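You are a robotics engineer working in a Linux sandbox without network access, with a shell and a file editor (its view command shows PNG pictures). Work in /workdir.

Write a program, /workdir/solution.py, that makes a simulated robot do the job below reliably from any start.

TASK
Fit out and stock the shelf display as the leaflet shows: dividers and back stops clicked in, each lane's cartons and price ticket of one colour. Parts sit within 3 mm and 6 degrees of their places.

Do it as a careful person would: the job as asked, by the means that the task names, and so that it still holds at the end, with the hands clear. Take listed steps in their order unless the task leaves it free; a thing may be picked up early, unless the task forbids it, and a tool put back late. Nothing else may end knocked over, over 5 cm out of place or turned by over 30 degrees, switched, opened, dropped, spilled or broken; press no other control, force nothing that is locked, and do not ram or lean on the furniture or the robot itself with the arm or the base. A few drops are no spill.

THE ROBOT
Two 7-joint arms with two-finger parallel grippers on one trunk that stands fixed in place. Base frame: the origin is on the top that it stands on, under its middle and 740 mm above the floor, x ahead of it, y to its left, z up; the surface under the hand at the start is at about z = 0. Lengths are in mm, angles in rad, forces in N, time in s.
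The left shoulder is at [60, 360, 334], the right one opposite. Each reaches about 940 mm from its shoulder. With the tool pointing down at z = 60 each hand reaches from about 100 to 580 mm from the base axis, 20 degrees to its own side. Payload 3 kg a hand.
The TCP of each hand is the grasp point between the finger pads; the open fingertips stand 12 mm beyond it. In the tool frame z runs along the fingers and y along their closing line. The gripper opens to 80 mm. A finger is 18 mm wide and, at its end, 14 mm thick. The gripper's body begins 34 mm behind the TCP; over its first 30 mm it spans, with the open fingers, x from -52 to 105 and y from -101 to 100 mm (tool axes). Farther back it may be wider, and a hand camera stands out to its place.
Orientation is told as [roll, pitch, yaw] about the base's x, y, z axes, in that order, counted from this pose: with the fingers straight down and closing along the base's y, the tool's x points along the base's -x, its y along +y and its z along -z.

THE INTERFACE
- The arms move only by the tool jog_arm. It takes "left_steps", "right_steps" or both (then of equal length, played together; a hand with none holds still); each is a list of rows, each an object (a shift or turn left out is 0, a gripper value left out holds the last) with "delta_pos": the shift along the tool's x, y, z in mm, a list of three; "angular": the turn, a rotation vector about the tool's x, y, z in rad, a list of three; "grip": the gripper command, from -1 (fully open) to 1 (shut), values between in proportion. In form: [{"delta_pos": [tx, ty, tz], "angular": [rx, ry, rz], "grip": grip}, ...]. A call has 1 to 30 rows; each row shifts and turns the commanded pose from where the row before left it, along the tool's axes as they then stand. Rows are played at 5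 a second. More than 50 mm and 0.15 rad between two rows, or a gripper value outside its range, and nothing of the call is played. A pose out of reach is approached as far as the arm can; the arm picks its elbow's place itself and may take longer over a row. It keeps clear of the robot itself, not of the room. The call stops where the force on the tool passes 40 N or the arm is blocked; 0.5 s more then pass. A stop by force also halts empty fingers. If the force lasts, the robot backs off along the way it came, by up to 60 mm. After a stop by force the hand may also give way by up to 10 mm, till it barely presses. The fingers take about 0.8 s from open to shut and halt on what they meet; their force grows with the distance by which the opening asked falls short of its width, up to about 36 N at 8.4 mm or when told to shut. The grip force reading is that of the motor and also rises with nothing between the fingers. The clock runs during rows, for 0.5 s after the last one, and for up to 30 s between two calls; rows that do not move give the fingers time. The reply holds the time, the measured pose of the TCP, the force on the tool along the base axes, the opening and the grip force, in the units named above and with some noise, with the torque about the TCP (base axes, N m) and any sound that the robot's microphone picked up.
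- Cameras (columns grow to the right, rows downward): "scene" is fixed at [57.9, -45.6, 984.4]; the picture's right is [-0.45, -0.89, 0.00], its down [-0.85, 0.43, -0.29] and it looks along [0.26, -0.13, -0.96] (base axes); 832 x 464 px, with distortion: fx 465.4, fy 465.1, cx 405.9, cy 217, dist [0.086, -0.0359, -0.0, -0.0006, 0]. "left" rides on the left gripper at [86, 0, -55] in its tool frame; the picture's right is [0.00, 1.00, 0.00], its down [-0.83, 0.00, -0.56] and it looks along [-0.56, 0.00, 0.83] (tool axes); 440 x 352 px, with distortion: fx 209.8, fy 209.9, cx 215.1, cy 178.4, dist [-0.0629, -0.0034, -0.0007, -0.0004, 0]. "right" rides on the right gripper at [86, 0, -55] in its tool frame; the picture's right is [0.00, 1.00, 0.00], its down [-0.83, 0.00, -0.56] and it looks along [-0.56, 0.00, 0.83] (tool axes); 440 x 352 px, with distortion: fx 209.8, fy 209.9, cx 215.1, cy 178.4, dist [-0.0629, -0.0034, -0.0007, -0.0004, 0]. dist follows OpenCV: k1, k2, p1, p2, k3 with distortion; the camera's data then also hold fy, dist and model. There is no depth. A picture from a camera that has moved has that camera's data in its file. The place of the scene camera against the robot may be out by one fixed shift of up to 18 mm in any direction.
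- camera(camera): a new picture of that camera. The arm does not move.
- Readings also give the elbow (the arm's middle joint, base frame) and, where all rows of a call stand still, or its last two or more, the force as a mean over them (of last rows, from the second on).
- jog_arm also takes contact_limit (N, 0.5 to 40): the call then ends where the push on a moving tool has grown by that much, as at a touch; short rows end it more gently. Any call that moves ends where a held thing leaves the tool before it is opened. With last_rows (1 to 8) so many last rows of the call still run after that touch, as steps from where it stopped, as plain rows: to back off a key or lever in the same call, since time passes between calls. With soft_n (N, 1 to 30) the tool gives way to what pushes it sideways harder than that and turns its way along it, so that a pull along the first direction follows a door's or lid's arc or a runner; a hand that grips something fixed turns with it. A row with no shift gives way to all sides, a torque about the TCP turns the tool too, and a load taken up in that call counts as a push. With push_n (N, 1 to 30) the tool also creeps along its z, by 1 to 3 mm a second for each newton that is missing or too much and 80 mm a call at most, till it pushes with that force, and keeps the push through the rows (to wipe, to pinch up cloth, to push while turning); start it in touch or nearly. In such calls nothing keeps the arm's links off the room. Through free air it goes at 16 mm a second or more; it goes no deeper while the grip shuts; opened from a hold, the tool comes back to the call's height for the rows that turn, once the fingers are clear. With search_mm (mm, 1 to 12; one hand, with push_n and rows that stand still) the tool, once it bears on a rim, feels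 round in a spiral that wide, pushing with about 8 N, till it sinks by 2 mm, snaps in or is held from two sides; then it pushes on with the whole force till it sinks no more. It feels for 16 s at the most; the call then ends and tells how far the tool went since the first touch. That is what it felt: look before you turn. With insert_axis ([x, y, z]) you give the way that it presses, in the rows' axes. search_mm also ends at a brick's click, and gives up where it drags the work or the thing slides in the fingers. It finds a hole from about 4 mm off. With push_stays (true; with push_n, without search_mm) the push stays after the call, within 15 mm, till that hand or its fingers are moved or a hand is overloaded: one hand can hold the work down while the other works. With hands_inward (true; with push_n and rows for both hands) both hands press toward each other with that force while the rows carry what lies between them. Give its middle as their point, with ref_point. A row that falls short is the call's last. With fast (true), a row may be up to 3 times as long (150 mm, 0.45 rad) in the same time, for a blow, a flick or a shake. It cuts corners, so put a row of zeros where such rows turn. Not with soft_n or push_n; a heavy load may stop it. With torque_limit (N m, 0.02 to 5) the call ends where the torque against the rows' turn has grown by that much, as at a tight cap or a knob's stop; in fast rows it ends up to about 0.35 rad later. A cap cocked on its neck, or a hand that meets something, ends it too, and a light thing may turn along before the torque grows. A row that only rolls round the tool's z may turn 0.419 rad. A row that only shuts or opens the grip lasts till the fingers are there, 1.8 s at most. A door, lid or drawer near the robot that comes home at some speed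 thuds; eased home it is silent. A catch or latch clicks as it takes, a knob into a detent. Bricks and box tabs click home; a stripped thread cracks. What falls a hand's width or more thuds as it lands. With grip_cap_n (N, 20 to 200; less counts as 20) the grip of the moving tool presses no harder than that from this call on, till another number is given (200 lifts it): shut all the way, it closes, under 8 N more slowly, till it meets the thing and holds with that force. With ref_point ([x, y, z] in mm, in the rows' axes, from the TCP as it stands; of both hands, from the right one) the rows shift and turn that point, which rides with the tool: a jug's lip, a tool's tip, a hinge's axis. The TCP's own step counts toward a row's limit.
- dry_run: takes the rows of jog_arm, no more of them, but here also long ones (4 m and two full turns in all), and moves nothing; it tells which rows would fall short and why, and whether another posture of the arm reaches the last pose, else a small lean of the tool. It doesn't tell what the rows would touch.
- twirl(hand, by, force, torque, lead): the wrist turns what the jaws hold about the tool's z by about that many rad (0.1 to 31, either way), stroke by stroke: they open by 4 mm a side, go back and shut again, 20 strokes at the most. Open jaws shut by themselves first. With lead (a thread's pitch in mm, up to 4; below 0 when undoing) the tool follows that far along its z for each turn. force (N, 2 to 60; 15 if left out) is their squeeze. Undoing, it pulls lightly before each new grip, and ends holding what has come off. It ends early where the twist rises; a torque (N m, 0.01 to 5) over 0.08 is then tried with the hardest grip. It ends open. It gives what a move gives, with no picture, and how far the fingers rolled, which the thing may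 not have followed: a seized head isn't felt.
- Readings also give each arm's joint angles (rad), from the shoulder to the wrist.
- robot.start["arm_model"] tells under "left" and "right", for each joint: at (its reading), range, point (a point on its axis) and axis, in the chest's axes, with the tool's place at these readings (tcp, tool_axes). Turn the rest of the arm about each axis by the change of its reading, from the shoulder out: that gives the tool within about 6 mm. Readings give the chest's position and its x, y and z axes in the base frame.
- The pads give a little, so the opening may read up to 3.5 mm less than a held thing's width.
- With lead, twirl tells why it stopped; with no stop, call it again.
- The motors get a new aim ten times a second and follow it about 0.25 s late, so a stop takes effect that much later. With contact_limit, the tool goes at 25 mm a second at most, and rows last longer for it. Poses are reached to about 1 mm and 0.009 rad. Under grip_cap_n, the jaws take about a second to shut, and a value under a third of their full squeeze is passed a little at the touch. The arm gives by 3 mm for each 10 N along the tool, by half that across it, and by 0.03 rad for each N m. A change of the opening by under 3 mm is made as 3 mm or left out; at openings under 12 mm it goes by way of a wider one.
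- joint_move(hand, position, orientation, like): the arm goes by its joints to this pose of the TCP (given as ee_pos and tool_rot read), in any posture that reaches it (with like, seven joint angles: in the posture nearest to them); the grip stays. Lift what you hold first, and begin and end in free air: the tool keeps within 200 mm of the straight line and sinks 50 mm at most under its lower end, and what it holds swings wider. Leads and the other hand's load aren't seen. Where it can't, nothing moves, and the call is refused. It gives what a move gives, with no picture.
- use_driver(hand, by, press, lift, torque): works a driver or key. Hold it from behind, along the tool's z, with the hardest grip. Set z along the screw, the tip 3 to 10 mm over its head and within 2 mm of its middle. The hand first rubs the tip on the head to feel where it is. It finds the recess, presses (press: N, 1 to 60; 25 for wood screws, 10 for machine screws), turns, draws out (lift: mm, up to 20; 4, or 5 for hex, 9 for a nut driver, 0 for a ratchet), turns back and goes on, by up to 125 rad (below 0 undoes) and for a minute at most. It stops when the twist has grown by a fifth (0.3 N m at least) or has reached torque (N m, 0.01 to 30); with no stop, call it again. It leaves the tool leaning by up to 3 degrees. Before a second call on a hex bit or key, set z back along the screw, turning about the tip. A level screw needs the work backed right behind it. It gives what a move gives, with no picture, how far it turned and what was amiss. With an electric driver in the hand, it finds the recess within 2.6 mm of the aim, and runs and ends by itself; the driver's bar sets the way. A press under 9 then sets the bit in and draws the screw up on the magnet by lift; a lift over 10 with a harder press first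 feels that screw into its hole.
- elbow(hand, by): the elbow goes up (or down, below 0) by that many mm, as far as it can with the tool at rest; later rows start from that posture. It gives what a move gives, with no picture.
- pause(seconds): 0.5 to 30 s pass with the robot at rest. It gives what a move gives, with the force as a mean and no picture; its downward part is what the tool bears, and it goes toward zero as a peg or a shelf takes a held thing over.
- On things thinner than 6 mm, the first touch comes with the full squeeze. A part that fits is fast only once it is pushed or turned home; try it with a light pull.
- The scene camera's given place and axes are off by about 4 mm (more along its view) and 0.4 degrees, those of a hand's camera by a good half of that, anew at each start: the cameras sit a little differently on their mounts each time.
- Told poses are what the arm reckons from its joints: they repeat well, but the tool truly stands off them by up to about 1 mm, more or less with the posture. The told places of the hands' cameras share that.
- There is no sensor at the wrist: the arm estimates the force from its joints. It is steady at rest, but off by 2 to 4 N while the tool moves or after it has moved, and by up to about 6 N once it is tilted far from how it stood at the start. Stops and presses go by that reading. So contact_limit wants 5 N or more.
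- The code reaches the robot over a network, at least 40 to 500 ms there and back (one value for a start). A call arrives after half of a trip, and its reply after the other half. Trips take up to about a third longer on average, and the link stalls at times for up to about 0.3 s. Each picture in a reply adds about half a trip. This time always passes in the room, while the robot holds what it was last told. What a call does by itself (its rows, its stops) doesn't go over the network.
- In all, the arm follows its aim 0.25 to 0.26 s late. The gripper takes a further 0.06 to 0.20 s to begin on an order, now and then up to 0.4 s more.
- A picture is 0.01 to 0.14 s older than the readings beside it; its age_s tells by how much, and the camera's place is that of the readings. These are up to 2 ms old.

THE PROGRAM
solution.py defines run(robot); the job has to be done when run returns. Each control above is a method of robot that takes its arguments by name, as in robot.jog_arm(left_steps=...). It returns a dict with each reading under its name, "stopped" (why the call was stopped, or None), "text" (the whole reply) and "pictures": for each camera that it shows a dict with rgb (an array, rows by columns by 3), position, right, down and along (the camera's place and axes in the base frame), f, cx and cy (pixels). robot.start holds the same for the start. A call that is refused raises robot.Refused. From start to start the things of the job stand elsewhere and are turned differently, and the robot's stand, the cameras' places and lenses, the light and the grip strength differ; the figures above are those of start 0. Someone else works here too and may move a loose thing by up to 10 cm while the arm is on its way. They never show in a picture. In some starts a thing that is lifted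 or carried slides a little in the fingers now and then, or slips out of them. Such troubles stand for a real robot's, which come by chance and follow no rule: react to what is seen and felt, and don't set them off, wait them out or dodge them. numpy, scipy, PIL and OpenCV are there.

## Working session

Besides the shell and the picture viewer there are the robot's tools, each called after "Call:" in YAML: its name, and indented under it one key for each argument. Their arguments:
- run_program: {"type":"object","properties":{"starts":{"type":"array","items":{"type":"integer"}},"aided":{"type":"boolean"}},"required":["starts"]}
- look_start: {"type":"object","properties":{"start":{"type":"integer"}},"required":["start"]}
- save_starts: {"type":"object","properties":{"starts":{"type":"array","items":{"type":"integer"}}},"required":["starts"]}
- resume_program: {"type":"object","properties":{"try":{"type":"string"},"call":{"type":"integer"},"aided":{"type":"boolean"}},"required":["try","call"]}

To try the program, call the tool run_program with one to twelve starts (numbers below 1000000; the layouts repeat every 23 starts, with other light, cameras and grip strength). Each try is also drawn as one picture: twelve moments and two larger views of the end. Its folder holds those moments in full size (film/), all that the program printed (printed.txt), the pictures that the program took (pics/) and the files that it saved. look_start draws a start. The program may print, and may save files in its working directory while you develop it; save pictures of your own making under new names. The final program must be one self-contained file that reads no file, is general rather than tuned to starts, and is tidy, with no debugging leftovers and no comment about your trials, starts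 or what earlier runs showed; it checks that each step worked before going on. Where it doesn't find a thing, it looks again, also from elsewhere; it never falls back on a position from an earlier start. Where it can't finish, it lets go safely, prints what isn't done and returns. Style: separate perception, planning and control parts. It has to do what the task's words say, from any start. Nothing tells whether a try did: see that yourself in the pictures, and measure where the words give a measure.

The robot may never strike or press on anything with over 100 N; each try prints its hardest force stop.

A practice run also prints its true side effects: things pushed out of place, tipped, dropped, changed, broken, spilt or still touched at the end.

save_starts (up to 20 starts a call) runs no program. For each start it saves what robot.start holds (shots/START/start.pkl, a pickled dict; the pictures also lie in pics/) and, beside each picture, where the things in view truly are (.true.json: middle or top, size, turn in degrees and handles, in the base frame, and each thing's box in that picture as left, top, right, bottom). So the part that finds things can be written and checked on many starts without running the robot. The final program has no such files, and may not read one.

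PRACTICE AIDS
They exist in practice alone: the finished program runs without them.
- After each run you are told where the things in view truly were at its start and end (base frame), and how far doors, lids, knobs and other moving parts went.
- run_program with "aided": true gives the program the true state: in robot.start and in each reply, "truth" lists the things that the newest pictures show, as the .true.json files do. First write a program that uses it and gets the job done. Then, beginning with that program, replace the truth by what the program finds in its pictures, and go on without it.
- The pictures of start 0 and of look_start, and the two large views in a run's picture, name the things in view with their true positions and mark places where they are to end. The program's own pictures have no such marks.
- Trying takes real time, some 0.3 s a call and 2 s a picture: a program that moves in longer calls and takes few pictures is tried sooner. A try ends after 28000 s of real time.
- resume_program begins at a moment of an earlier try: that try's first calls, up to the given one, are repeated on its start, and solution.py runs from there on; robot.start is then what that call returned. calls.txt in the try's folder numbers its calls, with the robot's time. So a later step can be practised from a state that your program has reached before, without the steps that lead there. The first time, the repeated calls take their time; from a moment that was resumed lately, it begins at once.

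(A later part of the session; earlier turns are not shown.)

```bash
cd /workdir; cat dev/why.py | head -20; cat > dev/plancase.py <<'EOF'
exec(open('/workdir/dev/load.py').read())
def after(n):
    import os
    f=f'/tmp/after_{n}.pkl'
    if not os.path.exists(f):
        W,V,p,odd,T=case(n if n.count('_')>1 else '28_'+n); Watch(W).update(V,p); d=dict(W.__dict__)
        for key in('parts','lost'): d[key]=[(p.kind.name,p.colour,p.pose,SEATS.index(p.seat) if p.seat else None) for p in d[key]]
        for key in('boards','homes'): d[key]={b.name:T for b,T in d[key].items()}
        pickle.dump(dict(place=d),open(f,'wb'))
    return placeof(pickle.load(open(f,'rb')))
def chain(W,part,n=5):
    out=[]
    for _ in range(n):
        seats=[s for s in W.open_seats(SEATS) if part in W.candidates(s)]
        seats=[s for s in next(st for st in STEPS if seats[0] in st) if s in seats]
        U=W.without([q for s in seats for q in W.candidates(s) if q is not part])
        t0=time.process_time(); how='n'; c=next_carry(U,seats)
        if not c: how='f'; c=freeing_drag(U,seats)
        if not c: how='r'; c=rescue(U,seats)
        dt=time.process_time()-t0
        if not c: out.append(f'NONE {dt:.0f}s'); break
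        q=c.source.part
        out.append(f"{how}:{'' if q is part else q.name} {c.take.hand[0]}{'>' if c.handover else ''} {'SEAT' if c.target.seat else P(c.target.where)[[0,1,4]].astype(int)} c{c.cost:.0f} {dt:.0f}s")
        if c.slide: W.move(c.source.board,c.slide[-1]); continue
        W.note(q,Watch(W)._settled(q.kind,c.target.where),c.target.seat); q.moves+=1
        if part.seat: break
    return ' | '.join(out)
if __name__=='__main__':
  for n in sys.argv[1:]:
    W=after(n)
    for part in [q for q in W.parts if not q.seat and (q.pose[2,2]<.99 or W.board_under(q.middle()) is BASE)]:
        print(n,part.name,part.middle().round(),P(part.pose)[4],chain(W,part),flush=True)
EOF
export OMP_NUM_THREADS=1; (timeout 560 python3 dev/plancase.py 3_377 3_407 0_743 13_417 4_380 13_1198 16_995 > /tmp/p0.txt 2>&1 &  sleep 1; timeout 560 python3 dev/plancase.py 2_671 2_183 10_307 10_173 13_110 4_123 5_987 1_218 > /tmp/p1.txt 2>&1; wait); cat /tmp/p0.txt /tmp/p1.txt
```

```text
import collections
def why(W,p,where=None,seat=None,hands=HANDS,taking=True,top=6,grasps=None):
    s=Station(W,p,p.pose if where is None else where,seat=seat); rows=[]; cnt=collections.Counter()
    for g in grasps or GRASPS[p.kind]:
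        T=s.where@g.tool
        if T[2,2]>-.45 or (seat and not g.firm): continue
        pal=PALM.at(T); gaps=[pal.gap(b) for b in (s.room,W.things([p]),FOOT_ROOM)]
        fg=finger_boxes(g.width+(5 if taking else 2.4)).at(T).gap(s.fine if taking else s.snug)
        for h in hands:
            Q=postures(h,T,144); Q=Q[np.abs(Q[:,2])<1.6]; sp=s.spaces[h]
            ok=min(gaps)>2 and fg>taking
            if not len(Q): cnt[h,'noik',ok]+=1; continue
            c=sp.clearance(Q,True); k=c.argmax(); q=Q[k]
            pl=sphere_places(h,q); outer=(sp.link>=2)&(sp.link<7)
            rm=(sp.obstacles.distance(pl[outer])-sp.keep_off[outer]); i,j=np.unravel_index(rm.argmin(),rm.shape)
            acc=ok and s.least_cost(h,g,taking)<np.inf and s.access(h,g)
            cnt[h,'ACC' if acc else 'noway' if c[k]>8 and ok else 'arm' if c[k]<=8 else 'hand',ok]+=1
            rows.append((min(min(gaps)-2,fg-taking,c[k]-8)+100*bool(acc),f"{h[0]} w{g.width} tip{apply(g.tool,(0,0,12)).round(0)} z{g.tool[:3,2].round(2)} x{T[:2,0].round(1)} palm room/things/foot {np.round(gaps)} fing {fg:.1f} arm {c[k]:.0f} (L{sp.link[outer][i]} box{j} {rm.min():.0f}) q{q.round(1)} {acc and round(acc.cost,1)}"))
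    print(P(s.where),{f'{k[0][0]}:{k[1]}{"" if k[2] else "-"}':v for k,v in cnt.items()})
    for r in sorted(rows,key=lambda r:-r[0])[:top]: print('  %.0f'%r[0],r[1])
3_377 fence [445.  86.   2.] 90.0 NONE 2s
3_407 fence [445.  86.   2.] 90.0 NONE 3s
3_407 fence [ 353. -184.    9.] 70.8 NONE 21s
0_743 fence [ 539. -144.    2.] 90.0 NONE 4s
0_743 green ticket [ 246. -290.   10.] 81.4 NONE 5s
13_417 divider [267.  -2.  14.] 91.9 r: r [ 618 -551   91] c4 24s | n: r> SEAT c8 0s
13_417 fence [ 287. -548.    6.] 86.2 NONE 24s
4_380 divider [ 331. -218.    4.] 90.0 NONE 0s
4_380 fence [ 552. -470.    2.] 90.0 NONE 1s
4_380 green ticket [ 145. -522.   21.] 12.1 n: r SEAT c6 1s
4_380 fence [ 181. -515.   13.] 79.8 n: r [ 160 -679    0] c14 16s | n: r SEAT c3 0s
13_1198 fence [ 287. -548.    6.] 86.3 r: r [ 456 -110   86] c6 8s | r: l [ 441 -290   86] c2 4s | r: l [ 456 -110   86] c2 6s | r: l [ 441 -290   86] c2 6s | r: l [ 456 -110   86] c2 4s
13_1198 divider [267.  -2.  14.] 92.0 NONE 3s
2_671 back stop [ 301. -206.   24.] 90.0 NONE 7s
2_671 fence [ 541. -281.    2.] 90.0 NONE 9s
2_671 back stop [292. -74.  24.] 90.0 NONE 7s
2_671 green carton [441.  72.  22.] 86.2 NONE 4s
2_183 back stop [ 319. -302.   25.] 90.0 n: l> SEAT c8 0s
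2_183 back stop [292. -74.  24.] 90.0 NONE 7s
10_307 divider [ 537. -297.    4.] 90.0 NONE 3s
10_307 back stop [ 500. -331.   32.] 44.9 n:green carton r [160  18   0] c2 16s | n:orange carton r [ 535 -627    0] c2 27s | n: l> SEAT c10 6s
10_173 back stop [ 314. -399.   25.] 90.0 n:divider r [ 616 -663   62] c3 0s | n: r> SEAT c11 3s
10_173 divider [ 595. -657.   59.] 62.9 n: r SEAT c4 0s
13_110 back stop [ 314. -403.   25.] 90.0 n: r> SEAT c10 3s
13_110 divider [267.  -2.  14.] 92.0 r: r [ 618 -550   92] c5 0s | n: r> SEAT c7 0s
4_123 divider [ 331. -218.    4.] 90.0 NONE 0s
5_987 green ticket [324. -79.  20.] 4.1 n: l SEAT c2 0s
1_218 back stop [ 285. -441.   25.] 90.0 n: r> SEAT c12 7s
1_218 back stop [ 356. -573.    3.] 120.0 r: r [183  80 120] c6 5s | r: r [ 603 -579  120] c3 4s | r: r [183  80 120] c3 74s | r: r [ 603 -579  120] c3 5s | r: r [183  80 120] c3 68s
```

```bash
cd /workdir; cat > /tmp/a.py <<'EOF'
exec(open('/workdir/dev/load.py').read())
ims=[]
for n in (2,3,5,8,12,15):
    st=start(n); W=layout(n); v=View(st['pictures']['scene']); im=(np.clip(v.rgb/255*1.2,0,1)**.8*255).astype(np.uint8).copy()
    pts=v.pixels(np.array([[x,W.left(),0] for x in range(100,800,50)])).astype(np.int32); cv2.polylines(im,[pts],False,(255,0,0),1)
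    for x in (200,400,600):
        for y in (0,200,400): cv2.circle(im,tuple(v.pixels(np.array([x,y,0.])).astype(int)),2,(0,0,255),-1)
    cv2.putText(im,f'{n} left {W.left():.0f}',(4,16),0,.5,(255,255,0),1); ims.append(im[:, :750])
save(ims,2)
EOF
python3 /tmp/a.py
```

```text
(no output)
```

View /tmp/v.png

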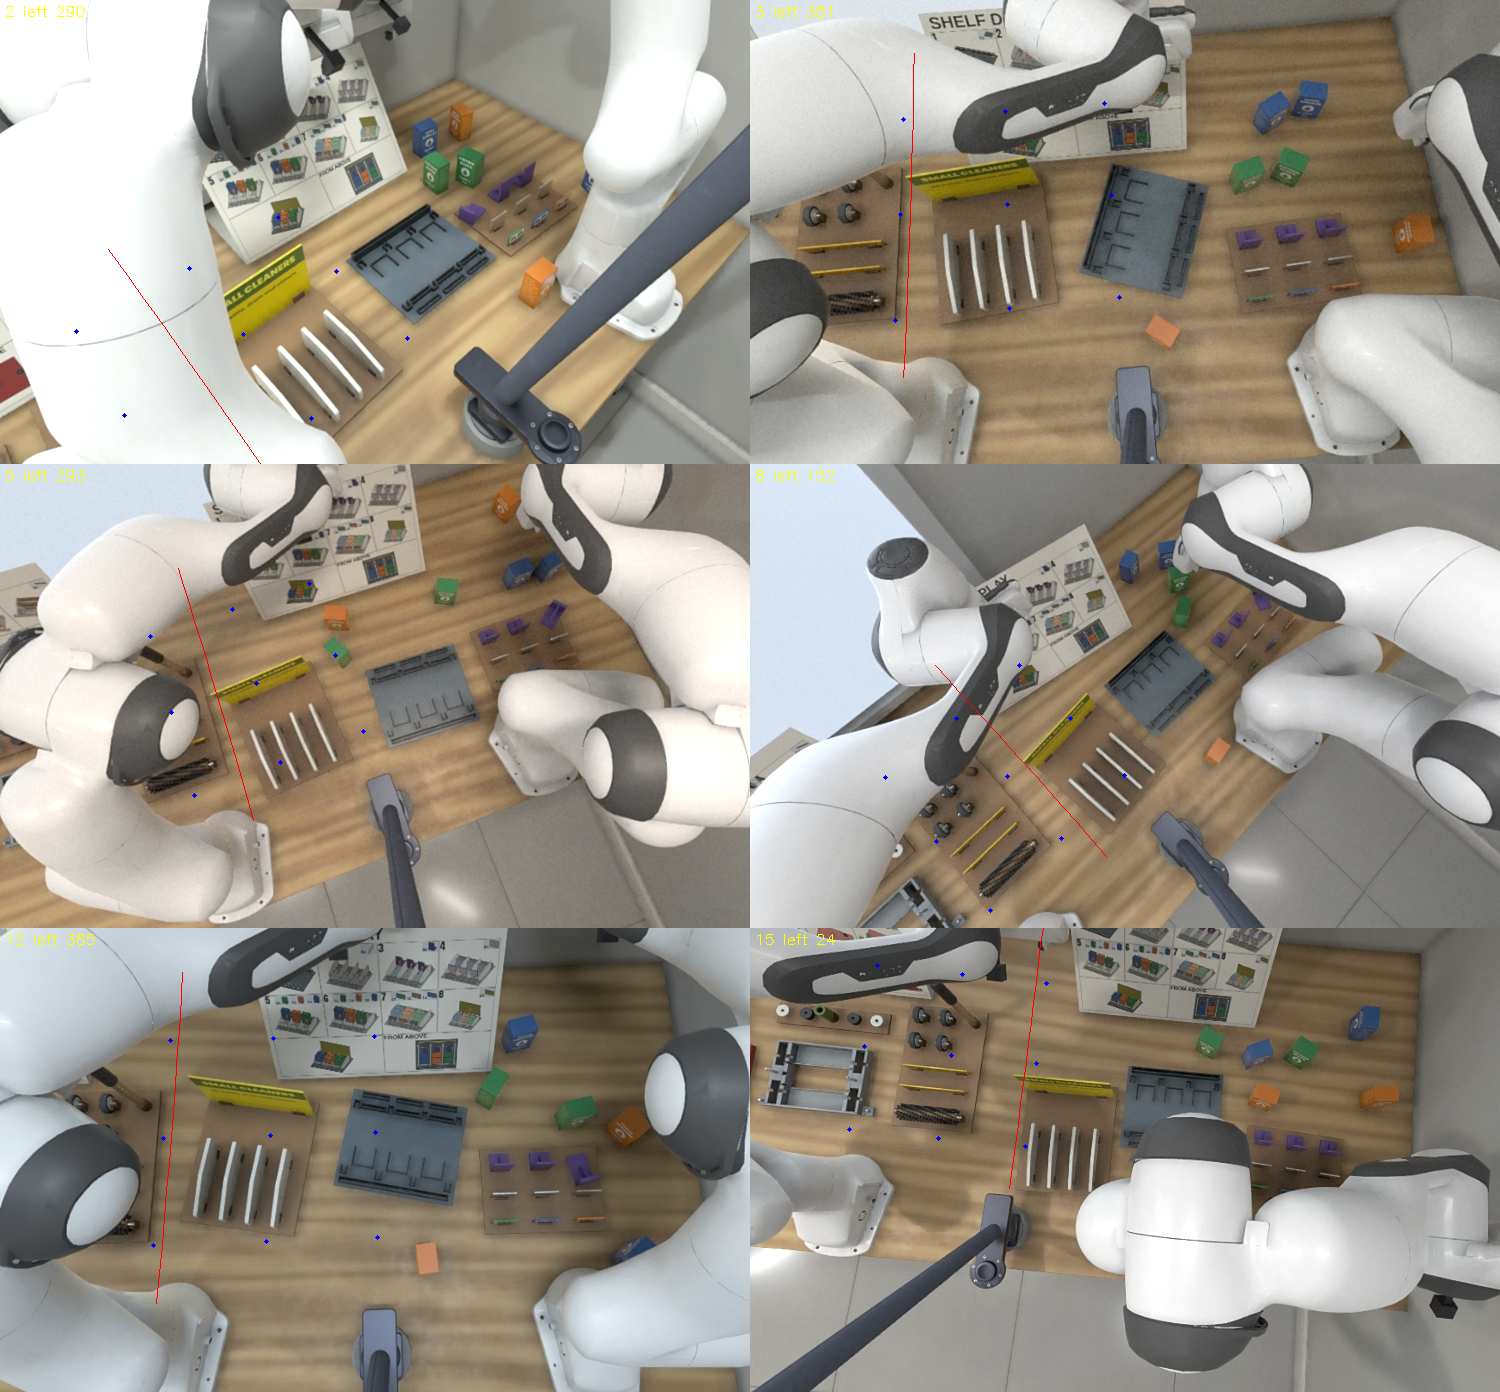

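```bash
cd /workdir; sed -n '/^PALM/,/^def hand_boxes/p' src/b_robot.py | head -30; cat > /tmp/a.py <<'EOF'
__name__='x'
exec(open('/workdir/dev/plancase.py').read()); exec(open('/workdir/dev/why.py').read())
for lay in (13,3,1):
  for kind,step,rests in ((FENCE,2,[1]),(TICKET,5,[1]),(STOP,1,[1,2,4]),(DIVIDER,0,[1])):
    for r in rests:
        W=filled(layout(lay),[s for st in STEPS[:step] for s in st]+STEPS[step][:-1])
        part=W.candidates(STEPS[step][-1])[0]
        spot=bench_spots(W,part,1)[0]
        part.pose=flat_pose(*spot,0.5)@kind.rests[r]
        print(lay,kind.name,r,spot.round(),chain(W,part,3),flush=True)
EOF
OMP_NUM_THREADS=1 timeout 570 python3 /tmp/a.py
```

```text
PALM = Boxes.spanning((-23, 23, -103, 103, -50, -34), (-31, 31, -103, 103, -112, -50), (-53, -30, -19, 19, -81, -43),
                      (74, 108, -14, 14, -81, -48), (28, 80, -8, 8, -100, -68), (-48, 48, -92, 92, -160, -112))


# A finger's lengths from its tip on: half its width, its near and far side from the pad's face, and its span along z.
FINGER = ((9, 0, 14.5, (9, 12)), (9, 0, 15.8, (4.5, 9)), (9, 0, 17.5, (-3, 4.5)), (9.5, 6, 19.3, (-9, -3)),
          (10, 10, 24, (-16, -9)), (11, 4, 28, (-34, -16)))
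PAD_POINTS = grid_of(np.arange(-8.5, 9), [0.0], np.arange(-2.5, 12))  # one to a square mm


def finger_boxes(opening):
    inner = opening / 2
    return Boxes.spanning(*[(-half, half, side * (inner + near), side * (inner + far), *span) for side in (-1, 1)
                            for half, near, far, span in FINGER])


def hand_boxes(opening):
13 fence 1 [430.  -2.] r: r [ 525 -555   90] c4 6s | n: r> SEAT c7 0s
13 ticket 1 [430.  -2.] r: l [ 437 -183   90] c4 1s | r: l [415   2  90] c2 56s | r: l [ 430 -192   90] c2 49s
13 back stop 1 [430.  -2.] n: l [409  18  90] c18 34s | n: l [450 -22  90] c12 7s | n: r> SEAT c6 0s
13 back stop 2 [430.  -2.] n: r> SEAT c7 1s
13 back stop 4 [430.  -2.] r: r [ 547 -594  120] c3 5s | r: r [442 -24 120] c3 13s | r: r [ 547 -594  120] c3 4s
13 divider 1 [ 595. -542.] n: r> SEAT c8 1s
3 fence 1 [160.  53.] NONE 3s
3 ticket 1 [ 430. -262.] r: l [145  57  90] c4 29s | r: r [ 415 -257   90] c4 30s | r: l [145  57  90] c4 33s
3 back stop 1 [160.  53.] NONE 4s
3 back stop 2 [160.  53.] r: r [ 483 -174   90] c5 3s | n:green carton r [160  53   0] c3 0s | n:blue carton r [ 400 -472    0] c3 1s
3 back stop 4 [160.  53.] NONE 3s
3 divider 1 [ 430. -472.] n: r> SEAT c8 0s
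1 fence 1 [550. 133.] r: l [150 -45  90] c5 4s | n: l> SEAT c7 0s
1 ticket 1 [550. 133.] r: l [152 -48  90] c5 1s | r: l [557 119  90] c4 36s | r: l [167 -75  90] c4 34s
1 back stop 1 [550. 133.] NONE 4s
1 back stop 2 [550. 133.] r: l [134 -75  90] c4 3s | n: l> SEAT c10 4s
1 back stop 4 [550. 133.] r: l [172 -84 120] c4 3s | r: r [ 592 -594  120] c5 11s | r: r [172 -84 120] c5 63s
1 divider 1 [550. 133.] NONE 0s
```

```bash
cd /workdir; cat > /tmp/a.py <<'EOF'
__name__='x'
exec(open('/workdir/dev/plancase.py').read()); exec(open('/workdir/dev/why.py').read())
for kind in (TICKET,FENCE,STOP,DIVIDER,CARTON):
  for k,rest in enumerate(kind.rests[1:],1):
    G=[g for g in GRASPS[kind] if (rest@g.tool)[2,2]<-.45 and hand_boxes(g.width+5).at(rest@g.tool).corners()[...,2].min()>(1 if g.firm else 0)]
    U=[g for g in GRASPS[kind] if g.firm and g.cost<1.2]
    pairs=[(handover_room(a,b),a,b) for a in G for b in U if a.tool[:3,2]@b.tool[:3,2]<.3]
    ok=[p for p in pairs if p[0]>6]
    direct=[g for g in G if g.tool[2,2]<-.45]
    print(kind.name,k,'grasps',len(G),'upright',len(U),'pairs',len(pairs),'ok',len(ok),'givers',len({p[1] for p in ok}),'best %.1f'%max([p[0] for p in pairs] or [-99]),'direct',len(direct))
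for n,kind,near in (('3_407',FENCE,(353,-184)),('0_743',TICKET,(246,-290)),('13_417',FENCE,(287,-548)),('4_123',DIVIDER,(331,-218)),('2_671',CARTON,(441,72))):
    W=after(n); q=min((q for q in W.parts if q.kind is kind),key=lambda q:np.linalg.norm(q.middle()[:2]-near))
    print(n); why(W,q,top=2,grasps=GRASPS[kind]+rough_grasps(q))
EOF
OMP_NUM_THREADS=1 timeout 570 python3 /tmp/a.py | cut -c1-230
```

```text
ticket 1 grasps 2 upright 40 pairs 72 ok 0 givers 0 best 5.9 direct 0
fence 1 grasps 2 upright 70 pairs 136 ok 22 givers 1 best 10.0 direct 0
back stop 1 grasps 31 upright 32 pairs 768 ok 448 givers 16 best 30.0 direct 7
back stop 2 grasps 4 upright 32 pairs 62 ok 26 givers 2 best 20.8 direct 2
back stop 3 grasps 4 upright 32 pairs 62 ok 26 givers 2 best 20.8 direct 2
back stop 4 grasps 1 upright 32 pairs 32 ok 0 givers 0 best -1.0 direct 0
divider 1 grasps 2 upright 24 pairs 48 ok 12 givers 2 best 18.2 direct 0
divider 2 grasps 2 upright 24 pairs 48 ok 12 givers 2 best 18.2 direct 0
carton 1 grasps 26 upright 100 pairs 348 ok 27 givers 8 best 12.7 direct 26
carton 2 grasps 16 upright 100 pairs 154 ok 1 givers 1 best 15.4 direct 16
3_407
[ 346.9 -200.9    3.1  -18.9   70.8] {'l:arm-': 53, 'r:arm-': 62, 'l:hand-': 258, 'r:hand-': 260, 'l:noik-': 11}
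  -2 l w44.0 tip[ 0. -2. 20.] z[ 0.    0.78 -0.63] x[-0.3 -0.9] palm room/things/foot [ 30.  -0. 145.] fing 3.9 arm 82 (L6 box49 82) q[ 1.4  0.7 -0.3  2.   1.2  0.5  1.4] False
  -2 r w44.0 tip[ 0. -2. 20.] z[ 0.    0.78 -0.63] x[-0.3 -0.9] palm room/things/foot [ 30.  -0. 145.] fing 3.9 arm 82 (L6 box49 82) q[ 1.7  0.6 -0.9  2.6  0.6  0.5 -1. ] False
0_743
[ 240.4 -276.3    7.9 -157.8   81.4] {'l:noik-': 104, 'r:hand-': 192, 'l:hand-': 104, 'l:arm-': 54, 'r:arm-': 52, 'r:noik-': 18}
  -6 r w48 tip[ 0. -4. 17.] z[ 0.    0.5  -0.87] x[-0.2  0.6] palm room/things/foot [ 6. -4. -1.] fing -3.1 arm 66 (L6 box24 66) q[ 1.   0.7 -1.   2.8  1.4  1.4 -0.2] False
  -6 r w48 tip[ 0. -4. 17.] z[ 0.    0.64 -0.77] x[-0.3  0.7] palm room/things/foot [20.  7. -4.] fing -2.5 arm 70 (L6 box24 86) q[ 0.9  0.4 -0.8  2.9  1.3  1.  -0.1] False
13_417
[ 271.1 -558.6    5.   -55.1   86.2] {'l:noik-': 232, 'r:arm-': 124, 'r:hand-': 88, 'r:noik-': 20}
  -3 r w38.0 tip[ 9.  1. 19.] z[0.43 0.9  0.  ] x[ 0.5 -0.8] palm room/things/foot [30.  5. 41.] fing -1.5 arm 67 (L5 box2 69) q[ 0.3  0.5 -0.7  2.7  2.7  0.3  1.2] False
  -3 r w38.0 tip[ 9.  2. 19.] z[0.43 0.9  0.  ] x[ 0.5 -0.8] palm room/things/foot [30.  4. 41.] fing -2.1 arm 68 (L6 box62 68) q[ 0.3  0.5 -0.7  2.7  2.7  0.3  1.2] False
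4_123
[ 317.8 -196.8    3.5  -58.3   90. ] {'l:hand-': 40, 'r:hand-': 34, 'r:noik-': 8, 'l:arm-': 37, 'r:arm-': 35}
  -10 l w50.0 tip[-5. 28. 25.] z[0.77 0.64 0.  ] x[0.7 0.4] palm room/things/foot [17. -3. 30.] fing -8.5 arm 45 (L6 box53 45) q[ 1.4  0.9 -0.2  1.7 -0.6  0.9 -0.8] False
  -11 l w50.0 tip[ 2.  0. 25.] z[1. 0. 0.] x[0.9 0.5] palm room/things/foot [30. -5. 90.] fing -10.1 arm 90 (L6 box56 90) q[ 1.2  0.8 -0.   1.8  0.   0.6 -1.5] False
2_671
[ 463.1   38.5   19.7 -146.    86.2] {'l:arm-': 125, 'r:arm-': 125, 'l:hand-': 153, 'r:hand-': 153, 'l:ACC': 5, 'r:ACC': 5}
  105 l w50.0 tip[ 0. 15. 25.] z[ 0.   -1.   -0.07] x[ 0.6 -0.8] palm room/things/foot [  8.   7. 273.] fing 25.6 arm 65 (L6 box60 65) q[ 0.5  0.4  0.2  2.4  0.1  0.4 -3.6] 1.2
  105 r w50.0 tip[ 0. 15. 25.] z[ 0.   -1.   -0.07] x[ 0.6 -0.8] palm room/things/foot [  8.   7. 273.] fing 25.6 arm 65 (L6 box60 65) q[ 1.6  0.8 -0.8  2.   0.8  0.8 -1.9] 0.6
```

```bash
cd /workdir; cat > /tmp/ed.py <<'EOF'
exec(open('dev/sub.py').read())
sub('g_grasps.py','''[(0, -2, 9)], (-10, -30, -50), toward=Y, firm=False)
            + [grasp for side in (-1, 1) for grasp in
               pinches(kind, Z, 6, [(6 * side, 7, 3)], [0], toward=-side * X, firm=False)])''',
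'''[(0, -2, 9)], (50, 30, 10, -10, -30), toward=Y, firm=False)
            + pinches(kind, Z, 6, [(x, 5, 3) for x in (-12.5, 12.5)], both_ways(0, 15), 0.8, toward=-Y, firm=False)
            + [grasp for side in (-1, 1) for axis, width, y, z in ((Z, 6, 7, 3), (Y, 4, -15, 48)) for grasp in
               pinches(kind, axis, width, [(6 * side, y, z)], both_ways(0, 15), toward=-side * X, firm=False)])''',
'np.array([0, 0, 7]), Y))','np.array([0, 0, 6]), Y))',
'abs(axis @ down) < 0.4:','abs(axis @ down) < 0.85:')
sub('g_tasks.py','''    for seat in seats:
        for part in place.candidates(seat):
            carry = clearing_carry(place, part, seat)
            if carry:
                return carry
    return None
''','''    for seat in seats:
        for part in place.candidates(seat):
            points = [part.middle(), apply(place.base @ seat.pose, part.kind.middle)]
            if carry := clearing_carry(place, part, points, functools.partial(route, seat=seat)):
                return carry
    return None
''','''    return next((carry for part in dict.fromkeys(needed) if (carry := carry_away(place, part, [part.middle()]))), None)


def clearing_carry(place, part, seat):
    """A carry that takes a loose part out of the way between another part and its seat."""
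    points = [part.middle(), apply(place.base @ seat.pose, part.kind.middle)]

''','''    for part in dict.fromkeys(needed):
        if carry := carry_away(place, part, [part.middle()]) or clearing_carry(place, part, [part.middle()], carry_away):
            return carry
    return None


def clearing_carry(place, part, points, plan):
    """A carry that takes a loose part away from these points, so that a plan for another part can be found."""
''','''    if near and route(place.without(near), part, seat):
        culprits = (other for other in near if route(place.without([other]), part, seat))''','''    if near and plan(place.without(near), part):
        culprits = (other for other in near if plan(place.without([other]), part))''')
EOF
python3 /tmp/ed.py; cat > /tmp/a.py <<'EOF'
__name__='x'
exec(open('/workdir/dev/plancase.py').read()); exec(open('/workdir/dev/why.py').read())
for lay in (13,3,1):
  for kind,step,rests in ((TICKET,5,[1]),(STOP,1,[1,4])):
    for r in rests:
        W=filled(layout(lay),[s for st in STEPS[:step] for s in st]+STEPS[step][:-1])
        part=W.candidates(STEPS[step][-1])[0]
        spot=bench_spots(W,part,1)[0]
        part.pose=flat_pose(*spot,0.5)@kind.rests[r]
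        print(lay,kind.name,r,spot.round(),chain(W,part,3),flush=True)
EOF
export OMP_NUM_THREADS=1; (timeout 500 python3 /tmp/a.py > /tmp/p0.txt 2>&1 & sleep 1; timeout 500 python3 dev/plancase.py 2_671 3_407 13_417 16_995 16_849 > /tmp/p1.txt 2>&1; wait); cat /tmp/p0.txt /tmp/p1.txt
```

```text
13 ticket 1 [430.  -2.] r: l [ 437 -183   90] c4 1s | n: l> SEAT c10 1s
13 back stop 1 [430.  -2.] n: l [409  18  90] c18 31s | n: l [450 -22  90] c12 8s | n: r> SEAT c6 0s
13 back stop 4 [430.  -2.] n: r> SEAT c7 0s
3 ticket 1 [ 430. -262.] n: r> SEAT c10 1s
3 back stop 1 [160.  53.] n: r [189  53  90] c15 8s | n: r> SEAT c7 0s
3 back stop 4 [160.  53.] NONE 4s
1 ticket 1 [550. 133.] r: l [152 -48  90] c5 1s | n: l> SEAT c10 1s
1 back stop 1 [550. 133.] NONE 4s
1 back stop 4 [550. 133.] n: l> SEAT c8 0s
2_671 back stop [ 301. -206.   24.] 90.0 n: l [504 193  90] c3 0s | n: l [ 439 -161   90] c14 19s | n: l> SEAT c7 0s
2_671 fence [ 541. -281.    2.] 90.0 NONE 6s
2_671 back stop [292. -74.  24.] 90.0 NONE 6s
2_671 green carton [441.  72.  22.] 86.2 r: l [542 168  86] c4 5s | r: l [ 493 -159   86] c3 6s | r: r [ 448 -549   86] c4 5s | r: r [467  22  86] c3 5s | n: l [ 460 -182    0] c9 4s
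3_407 fence [445.  86.   2.] 90.0 NONE 3s
3_407 fence [ 353. -184.    9.] 70.8 r:green carton r [160  68   0] c3 23s | r: r [ 604 -249   70] c4 5s | n:blue carton r [415  83   0] c1 9s | n: r [ 490 -213   90] c14 9s | n: l> SEAT c9 0s
13_417 divider [267.  -2.  14.] 91.9 r: r [ 618 -551   91] c4 23s | n: r> SEAT c8 0s
13_417 fence [ 287. -548.    6.] 86.2 r:blue carton r [430  -2   0] c3 28s | r: r [ 550 -561   86] c6 13s | r:orange carton r [445 103   0] c1 6s | r: r [ 396 -290   86] c6 6s | r: r [ 460 -561   86] c6 4s
16_995 fence [ 223. -386.   28.] 12.5 n:blue carton r [ 415 -187    0] c4 1s | n: l SEAT c6 0s
16_995 green ticket [ 190. -232.   23.] 10.8 n: l SEAT c5 0s
16_995 fence [ 260. -327.   10.] 90.0 r: l [388  78  90] c5 1s | r: l [ 359 -108   90] c4 1s | r: l [351  87  90] c4 2s | r: l [ 350 -145   90] c4 2s | r: l [388  78  90] c4 1s
16_849 fence [ 244. -237.   26.] 14.5 n: l SEAT c3 0s
16_849 back stop [ 291. -242.   26.] 90.0 n: l> SEAT c8 2s
```

```bash
cd /workdir; cat > /tmp/ed.py <<'EOF'
exec(open('dev/sub.py').read())
sub('g_routes.py','''def best_access(station, taking, limit=np.inf):''','''def best_access(station, taking, limit=np.inf, more=()):''',
'''for grasp in GRASPS[station.part.kind] for hand in HANDS), limit)''','''for grasp in (*GRASPS[station.part.kind], *more) for hand in HANDS), limit)''',
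'''    limit = best.cost if best else limit
    if limit > REGRASP_COST + 5 and best_access(source, True) and any(best_access(end, False) for end in targets):
        for rests in waypoints(place, part, targets, limit):
            best = best_carry(place, source, rests, limit) or best
''','''    limit = best.cost if best else limit
    more = [] if best or is_upright(part.pose) else rough_grasps(part)
    if limit > REGRASP_COST + 5 and best_access(source, True, more=more) and any(best_access(end, False) for end in targets):
        for rests in waypoints(place, part, targets, limit):
            best = best_carry(place, source, rests, limit) or more and best_carry(place, source, rests, limit, more=more) or best
''','kind.rest_of(part.pose), 2)','kind.rest_of(part.pose), 4)')
EOF
python3 /tmp/ed.py; cat > /tmp/a.py <<'EOF'
__name__='x'
exec(open('/workdir/dev/plancase.py').read()); exec(open('/workdir/dev/why.py').read())
for n,near in (('16_995',(260,-327)),('13_417',(287,-548))):
    W=after(n); q=min((q for q in W.parts if q.kind is FENCE),key=lambda q:np.linalg.norm(q.middle()[:2]-near))
    seats=[s for s in W.open_seats(SEATS) if s.kind is FENCE]
    for seat in seats[:1]:
        T=seat_stations(W,q,seat)
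        G=[g for g in GRASPS[FENCE] if not g.firm]; U=[u for u in GRASPS[FENCE] if u.firm and u.cost<1.2 and any(handover_room(g,u)>6 for g in G)]
        print(n,P(T[0].where),'takers',{(u.width,tuple(apply(u.tool,(0,0,12)).round())) for u in U},{h:sum(bool(t.least_cost(h,u,False)<np.inf and t.access(h,u)) for t in T for u in U) for h in HANDS})
        print([ (P(r.where)[[0,1,4]].round().tolist()) for rs in waypoints(W,q,T) for r in rs][-12:])
    print(chain(W,q))
EOF
OMP_NUM_THREADS=1 timeout 500 python3 /tmp/a.py | sed 's/np.float64//g'
```

```text
16_995 [163.9  43.8   7.  162.6   0. ] takers {(3, ((13.0), (0.0), (25.0))), (3, ((0.0), (0.0), (27.0))), (3, ((-13.0), (0.0), (25.0)))} {'left': 40, 'right': 36}
[[524.0, -472.0, 90.0], [240.0, -237.0, 0.0], [240.0, -237.0, 0.0], [234.0, -311.0, 0.0], [234.0, -311.0, 0.0], [297.0, 27.0, 0.0], [297.0, 27.0, 0.0], [171.0, 67.0, 0.0], [171.0, 67.0, 0.0], [234.0, 47.0, 0.0], [234.0, 47.0, 0.0], [492.0, -459.0, 90.0]]
n: l> [234  47   0] c15 14s | n: r SEAT c2 0s
13_417 [258.  -82.8   7.  168.2   0. ] takers {(3, ((13.0), (0.0), (25.0))), (3, ((0.0), (0.0), (27.0))), (3, ((-13.0), (0.0), (25.0)))} {'left': 32, 'right': 32}
[[198.0, -46.0, 0.0], [443.0, -15.0, 90.0], [254.0, -341.0, 0.0], [254.0, -341.0, 0.0], [258.0, -416.0, 0.0], [258.0, -416.0, 0.0], [262.0, -490.0, 0.0], [262.0, -490.0, 0.0], [328.0, -73.0, 0.0], [328.0, -73.0, 0.0], [198.0, -46.0, 0.0], [198.0, -46.0, 0.0]]
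n:blue carton r [430  -2   0] c3 44s | n: r [ 516 -572   90] c17 19s | n: r> SEAT c6 0s
```

```bash
cd /workdir; awk '$2<3' /tmp/cases.txt | cut -c1-60; dev/tx.sh 28 4 915 975 | cut -c1-170 | grep -v "locate[1256]" | head -50
```

```text
28_0_680 2 [ 215. -403.] lost ['blue ticket'] odd [('front f
28_1_982 2 [ 180. -428.] lost [] odd [('front fence', [242.0
28_3_805 1 [ 291. -538.] lost ['orange carton'] odd [('drain
28_4_890 1 [ 141. -521.] lost ['green ticket'] odd [('front 
28_4_919 0 [ 136. -511.] lost [] odd [('front fence', [193.0
28_4_1325 0 [ 136. -511.] lost [] odd [('front fence', [193.
28_13_1591 0 [ 739. -239.] lost ['orange carton'] odd [('fro
28_13_2155 2 [ 206. -343.] lost ['orange carton'] odd [('fro
 919 1851.2 SEARCH []
 919 1851.2 UPDATE 0 [136 -511 10.]
 919 1851.2 base [0 0 0 0 0 0.] m0.00 n0
 919 1851.2 rack [0 0 0 0 0 0.] m0.00 n0
 919 1851.2 tray [0 0 0 0 0 0.] m0.00 n0
 919 1851.2 CARRY header [446.7 -37.6 8 -86 0.] -> [338.8 -260.6 7 12.7 0.] seat cost 1.1
 take left c0.7 w4 o18.0 tip[0 0 106.] lean0 n2 h140 q[1.1 0.1 -0.4 2.1 0 1 -0.7]
 leave left c0.4 w4 o18.0 tip[0 0 106.] lean0 n2 h140 q[0.8 0.5 0.4 1.6 -0.2 1.1 1.5]
 928 1871.7 locate3 header [446.2 -39.] [0.2 -0.5 0 0 0 -0.1] m0.88 n79 t1.0 v1 | true [0.3 -0.8 0.5] dyaw -0 tilt 0/0
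 928 1871.7 locate3 header [446.2 -39.] [0.5 -0.3 0 0 0 -0.1] m0.85 n163 t1.0 v2 | true [0.1 -0.5 0.5] dyaw -0 tilt 0/0
 933 1877.9 shut 4.0 42.9 [0.9 0.8 1.4] 
 940 1890.3 held [0 0.2 0 0 0 -0.] [0.83, 0.83, 0.72, 0.64] | true [1.4 0.1 0.3] dyaw 0 tilt 0/0
 940 1890.3 base [-0.7 -0.2 -0.3 0 0 -0.1] m0.62 n1142
 942 1898.0 held [0 -0 0.1 0 -0 -0.] [0.82, 0.83, 0.8, 0.67] | true [1.1 -0.2 0.4] dyaw 0 tilt 0/0
 942 1898.0 base [-0.2 -0.3 -0.2 0 0 -0.] m0.59 n1011
 945 1902.0 ins [0.1 0.1 21.8] [-0.4 0.5 0.8] 
 946 1903.7 ins [0.8 -0.5 18.7] [0.3 0.9 1.6] row 5 (left hand): touch 
 947 1908.3 ins [-4 -0.8 9.5] [0.3 -0.3 1.6] {'push_n': 8, 'search_mm': 3} row 10 (left hand): it sank and bears again, or is held from two sides; the commanded pose is n
 948 1911.0 ins [-3.8 -1.4 9.5] [0.1 0.6 10.4] {'push_n': 10} 
 954 1920.1 LOOK AGAIN [357 -345 0.] []
 965 1939.8 UPDATE 3 [357 -345 0.]
 965 1939.8 base [0.6 0.5 -0.1 0 0 0.1] m0.56 n3350
 965 1939.8 rack [0 0 0 0 0 0.] m0.56 n3350
 965 1939.8 tray [-0.2 -0 -0.1 0 0 0.] m0.50 n82
 965 1939.8 CHANGED blue carton [293 -359.1 7 12.8 0.] | true [-1 -1.9 0.] dyaw -1 tilt 0/0
 965 1939.8 CHANGED header [344.2 -256.6 13 12.5 2.7] unseated | true [-0.3 -2.2 4.5] dyaw 0 tilt 6/3
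 965 1939.8 SEARCH []
 975 1968.3 UPDATE 3 [331 -219 4.]
 975 1968.3 base [-0.1 0.1 -0 0 0 0.] m0.53 n2249
 975 1968.3 rack [0 0 0 0 0 0.] m0.53 n2249
 975 1968.3 tray None m0.28 n64
 975 1968.3 FIND tray None m0.28 n64
 975 1968.3 CHANGED header [348.3 -258.3 17.3 12.7 6.] | true [0.1 -1.1 0.6] dyaw 0 tilt 6/6
 975 1968.3 CARRY fence [160.9 -679.2 8 -102.9 0.] -> [436 -392.2 7 -167.2 0.] seat cost 4.3
 take right c0.7 w44 o58.0 tip[0 5 30.] lean15 n2 h140 q[-1 -0.4 -0.2 2.8 -0.3 0.9 -0.7]
 leave right c1.3 w44 o58.0 tip[0 5 30.] lean15 n2 h140 q[-0.1 -0.3 -0.1 2.7 0.3 0.8 1.]
```

```bash
cd /workdir; cat > dev/ins.py <<'EOF'
import glob,re,sys,collections,numpy as np
rows=collections.defaultdict(list)
for r in sys.argv[1:]:
  for f in sorted(glob.glob(f'/workdir/runs/{int(r):03d}_*/trace.txt')):
    cur=None; name=None; held=''
    for l in open(f):
        m=re.search(r'CARRY (?:blue |green |orange )?([a-z\' ]+) \[',l)
        if m: name=m[1]; seat=' seat ' in l.split('->')[1]
        if ' held ' in l: held=(re.findall(r'true (\[.*?\])',l) or [''])[0]
        if re.match(r'\s*\d+\s+[\d.]+\s+ins ',l):
            if cur is None: cur=dict(f=f.split('/')[3].replace('_start','/')+':'+l.split()[0],z=[],search=0,held=held); rows[name].append(cur)
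            e=[float(x) for x in re.search(r'ins \[(.*?)\]',l)[1].split()]; cur['z'].append(e); cur['search']+='search_mm' in l
        else: cur=None
for k,v in rows.items():
    s=[c for c in v if c['search']]
    print(k,len(v),'searched',len(s))
    if k in('header','fence','ticket'):
        for c in v:
            if c['search'] or abs(c['z'][-1][2])>1.5: print('    ',c['f'],re.sub(' +',' ',c['held']),'S'*c['search'],c['z'][-3:] if c['search'] else c['z'][-1])
EOF
python3 dev/ins.py 22 25 28 | cut -c1-150
```

```text
divider 139 searched 15
back stop 105 searched 8
carton 247 searched 0
fence 130 searched 16
     022/1:889 [0.1 0.3 0.9] S [[1.2, 0.5, 11.9], [0.0, -0.6, 9.4], [0.6, -0.3, -2.3]]
     022/3:445 [-0.2 -0.3 0.7] S [[0.4, -0.2, 12.0], [0.2, 0.4, 8.2], [-3.2, 2.7, 0.3]]
     022/5:373 [-3.2 0.7 0.5] S [[-0.2, 0.1, 12.0], [-0.5, 0.6, 9.4], [0.9, 1.6, -2.2]]
     022/7:380 [ 0.1 -1.2 1.3] S [[0.6, 0.3, 8.4], [2.8, -0.3, 2.4], [4.3, -0.5, 0.4]]
     022/7:444 [1.2 0.4 0.6] S [[-0.1, -0.7, 8.6], [0.4, -0.4, 6.6], [-1.5, -3.8, -1.2]]
     022/9:420 [ 0.8 -1.7 32.2]  [-1.1, 0.4, -2.5]
     025/11:377 [-0.7 -1.7 -0.8] S [[-0.9, -0.4, 11.5], [-1.7, -0.1, 8.1], [-2.8, -0.5, 0.3]]
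     025/12:498 [ 1.3 0.8 -1.5] S [[0.5, 0.5, 11.3], [0.2, 0.1, 11.0], [-1.8, 0.7, 1.0]]
     025/12:563 [-0.1 -0.2 0.5] S [[0.3, 0.0, 11.1], [0.2, 0.3, 7.5], [-0.4, 3.1, -1.0]]
     025/15:370 [-0.1 -2.5 -2.6] SS [[-0.2, -0.1, 11.8], [-4.8, -0.5, 6.7], [-7.7, -0.1, 4.8]]
     025/15:383 [-0.1 -4.4 -0.3] SS [[0.0, -0.0, 8.4], [-7.8, -0.5, 5.3], [-5.6, 1.8, 0.9]]
     025/15:447 [0.8 0.1 0.4] S [[-0.3, -0.4, 11.1], [0.5, 0.6, 8.1], [1.0, 1.9, 0.1]]
     025/19:402 [0.4 1.1 0.2] S [[-0.9, -0.1, 11.7], [0.2, -0.3, 7.7], [0.9, 0.5, -0.1]]
     028/14:365 [ 0.5 0.8 -0.4] S [[-0.4, 0.3, 11.6], [-0.3, 0.2, 8.4], [-0.2, 0.0, -0.3]]
     028/16:932 [ 0.1 -0.2 0.1] S [[0.1, 0.2, 12.0], [0.1, 0.1, 10.2], [-1.3, -0.7, 0.4]]
     028/2:391 [ 0.5 0.2 -0.2] SS [[0.3, -0.8, -0.5], [0.5, 0.1, -4.1], [-0.9, -1.6, -4.4]]
     028/4:1002 [-0.8 -0.6 0.4]  [-0.3, 0.1, 37.9]
     028/4:1043 [-0.5 0.1 -0.2]  [0.2, 0.4, 38.0]
     028/4:1056 [-0.6 0.5 -0.3]  [-0.0, 0.2, 37.9]
     028/4:1068 [-0.3 1.3 -0.4]  [-0.4, 0.0, 37.8]
     028/4:1111 [-0.8 0.3 1.2]  [-0.1, 0.7, 38.2]
     028/4:1123 [-0.4 0.2 1.1]  [-0.6, 0.3, 37.6]
     028/4:1135 [-1. -0.3 0.7]  [0.3, -0.2, 37.6]
     028/4:1147 [-0.9 0.3 1.5]  [-0.6, 0.2, 37.8]
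     028/4:1188 [-0.5 0.2 -0. ]  [-1.0, 0.8, 38.0]
     028/4:1201 [ 0. -0.5 -0.4]  [-0.5, -0.3, 38.2]
     028/4:1213 [-0.1 0.3 -0.7]  [-0.6, -0.2, 38.2]
     028/5:394 [-0. -0.5 0.6] S [[0.1, 0.2, 11.3], [-0.6, 0.3, -1.0], [0.5, 0.9, -1.1]]
ticket 117 searched 22
     022/1:793 [ 0.3 -0.6 -0.3] S [[0.9, -0.4, 8.7], [0.7, -0.5, 6.4], [0.2, 0.3, 0.3]]
     022/3:798 [-0.4 -0.7 0.5] S [[0.6, -0.4, 9.0], [0.0, 0.1, 6.5], [-0.4, -1.5, -0.7]]
     022/4:644 [-1. -0. 0.7] S [[0.1, 0.1, 8.5], [0.5, 0.3, 6.8], [-0.7, -1.2, -0.5]]
     022/5:829 [-3.6 0.4 17.2]  [-0.3, -0.1, -2.2]
     022/9:805 [0.8 0. 2.7]  [-0.3, -0.5, 3.4]
     022/9:818 [ 1.6 -0.2 3.5]  [0.2, 0.3, 3.5]
     022/9:831 [ 0.9 -0.2 3.5]  [0.6, -0.5, 3.5]
     022/9:844 [ 1.7 -0.2 3.6]  [-0.2, -0.9, 3.4]
     022/9:857 [ 1.5 -0.6 3.7]  [-0.2, -0.7, 3.1]
     022/9:870 [ 1.6 -0.7 3.2]  [1.0, -0.0, 3.2]
     025/11:691 [ 0.4 0.1 -0.7] S [[0.3, -0.5, 8.9], [0.7, -0.2, 6.1], [-0.3, -0.4, 0.4]]
     025/11:724 [ 0.3 0.9 -0.3]  [37.4, -25.4, 84.4]
     025/11:733 [ 0.3 0.1 -0.3]  [40.1, -26.7, 86.8]
     025/11:744 [0.3 0.5 0.7]  [27.3, -18.4, 70.2]
     025/11:757 [-1. 3.7 17.1]  [9.7, -5.8, 45.0]
     025/11:769 [ 1.7 -0.7 16.8] S [[0.4, -0.2, 9.5], [-0.1, 0.5, -10.1], [2.5, -2.6, -17.6]]
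     025/15:888 [-0.5 -1. -0.1] SS [[-0.1, -0.3, -0.3], [0.8, 4.4, -0.6], [-0.3, 4.2, -3.4]]
     025/18:622 [ 0.9 -0.3 0.3] S [[-0.5, 0.1, 9.4], [-0.6, 0.3, 6.7], [1.4, -1.9, -1.1]]
     025/19:886 [0.4 1.1 0.2] S [[-0.2, 0.2, 8.0], [0.1, -0.3, 5.0], [1.1, 1.3, -2.6]]
     025/19:919 [0.2 0.2 0.8]  [35.0, -23.4, 80.6]
     025/19:929 [0.7 0.2 0.5]  [34.5, -22.2, 78.1]
     025/19:939 [0.9 0.6 0.8]  [33.5, -22.4, 78.6]
     025/19:948 [0.3 0.9 0.2]  [39.2, -27.0, 85.0]
     025/19:961 [ 0.9 0.1 10.4] SS [[-0.0, -1.0, -9.9], [-2.5, -1.7, -11.8], [-2.2, 0.7, -13.6]]
     025/19:973 [ 2. -0.8 13.8] S [[-0.2, 0.7, 9.0], [-0.3, 0.3, -6.6], [-0.1, -3.0, -13.5]]
     025/22:750 [ 0.3 0.2 -0.3] S [[0.1, 0.2, 9.0], [-0.1, -0.1, 6.2], [0.2, -2.4, -1.4]]
     025/22:816 [ 0.5 0.4 -0.6] S [[-0.0, -0.5, 8.5], [-0.1, 0.2, 4.6], [-0.5, 0.1, -1.7]]
     025/6:632 [ 0.2 0.2 -0.8] S [[-0.1, -1.1, 8.4], [-0.2, -0.6, 5.8], [1.2, 0.6, -0.5]]
     025/6:665 [0.3 0.2 0.5] S [[0.4, -0.5, 8.6], [0.2, -0.7, 5.3], [0.4, -0.2, 0.0]]
     025/6:697 [ 0.3 0.2 -0.3]  [43.8, -29.2, 92.1]
     025/6:707 [-0.2 0.4 0. ]  [38.1, -25.4, 84.1]
     025/6:719 [-0.7 4.2 16.1]  [18.1, -12.2, 59.0]
     025/6:733 [ 1.9 -0.2 33.4] S [[0.5, -0.2, 10.0], [0.4, -0.1, -23.2], [0.4, -2.1, -36.1]]
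     025/7:773 [ 0. -0.1 0.9] S [[0.7, -0.4, 9.3], [0.1, -0.4, 4.9], [-1.7, 2.9, -3.3]]
     025/7:844 [-1.5 4. 16.4]  [16.9, -11.5, 57.1]
     025/7:856 [ 3.6 -0.1 26.1] SS [[0.3, -0.0, -18.8], [2.0, -2.1, -21.1], [1.8, -5.6, -27.5]]
     025/8:757 [-1.2 -0.6 -2.9]  [0.1, 0.7, 2.9]
     025/9:819 [ 1.4 -0.2 2.9]  [-0.5, -0.8, -2.8]
     028/16:2016 [ 3.3 -0.2 2. ]  [0.3, -1.6, -3.7]
     028/16:2553 [ 0.5 -0.7 -0.6] S [[-0.1, 0.2, 10.0], [0.1, 0.3, 0.3], [2.9, -3.4, -9.9]]
     028/2:1192 [0.1 0.3 0.4] SS [[-0.3, 0.1, -0.4], [-0.4, -0.4, -4.5], [-0.5, -0.7, -7.7]]
     028/2:1206 [-0.6 0. 7.6] S [[0.0, 0.2, 8.8], [-0.6, -0.4, -1.1], [-0.6, 0.4, -8.1]]
     028/3:933 [ 0.2 1.9 -1.5] S [[0.1, -0.0, 8.6], [-0.1, 1.5, 1.6], [-0.6, 2.2, 1.0]]
     028/4:865 [-0.9 -0.2 0.8] S [[-0.7, -0.3, 8.4], [0.2, 0.3, 4.7], [1.4, -1.2, -2.4]]
header 38 searched 14
     022/1:825 [ 1.2 -0.4 0.3] S [[-0.6, -0.5, 20.0], [0.2, 1.7, 15.6], [-0.7, 2.7, -0.6]]
     022/2:915 [ 0.4 -0.7 0.1] SS [[0.7, 0.5, 19.7], [-3.0, -0.4, 19.1], [-3.5, 2.2, 18.9]]
     022/2:927 [-0.2 -0.4 1.1] S [[-0.6, 0.1, 18.7], [-1.2, -3.1, 18.3], [-1.2, -2.7, 18.3]]
     022/2:939 [ 0.3 -0.7 2.1]  [0.6, 0.5, 18.3]
     022/2:951 [ 0.5 -0.3 1.5] S [[0.7, 0.2, 18.6], [-1.9, -3.0, 18.1], [-2.0, -2.5, 18.1]]
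     022/3:832 [ 0.2 -0.3 0.9] SS [[0.3, -0.2, 19.4], [-5.0, 1.6, 19.1], [-2.2, 2.6, 19.0]]
     022/3:844 [ 0.8 -0.5 0.8] S [[-0.2, 0.0, 21.7], [0.2, -0.5, 18.9], [-0.0, 3.2, -1.2]]
     022/3:884 [0.3 0.5 0.1] S [[0.1, 0.1, 23.2], [-0.1, 0.8, 20.0], [-2.0, 2.6, -0.2]]
     022/4:747 [1.4 0.4 0.5] SS [[0.1, -0.8, 19.8], [-0.9, -1.3, 19.5], [0.9, -2.7, 19.1]]
     022/4:759 [1.9 0.3 0.7] SS [[-0.1, -0.6, 19.1], [3.0, -0.4, 18.5], [1.7, 2.7, 8.5]]
     022/4:771 [2.1 0.4 1.4]  [-0.0, -1.4, 18.5]
     022/4:817 [0.6 0. 0.8] S [[0.2, -0.2, 23.1], [0.4, -0.6, 19.7], [-0.2, 3.0, -0.3]]
     022/7:955 [-0.1 0. 0.5] SS [[0.2, -0.1, 19.7], [-2.1, -2.4, 19.2], [-5.0, -3.6, -1.5]]
     025/6:798 [-0.3 0.1 -0.1] S [[-0.1, -0.2, 22.9], [0.2, -0.3, 19.1], [0.5, 1.0, -0.8]]
     028/2:1236 [-0.3 -1.2 -0. ]  [-1.6, 1.0, 17.3]
     028/3:1092 [ 0.4 -0.6 -0. ] S [[-0.3, 0.6, 22.7], [0.3, 0.4, 19.6], [-1.5, -0.9, 0.5]]
     028/4:945 [ 1.1 -0.2 0.4] S [[0.8, -0.5, 18.7], [-4.0, -0.8, 9.5], [-3.8, -1.4, 9.5]]
```

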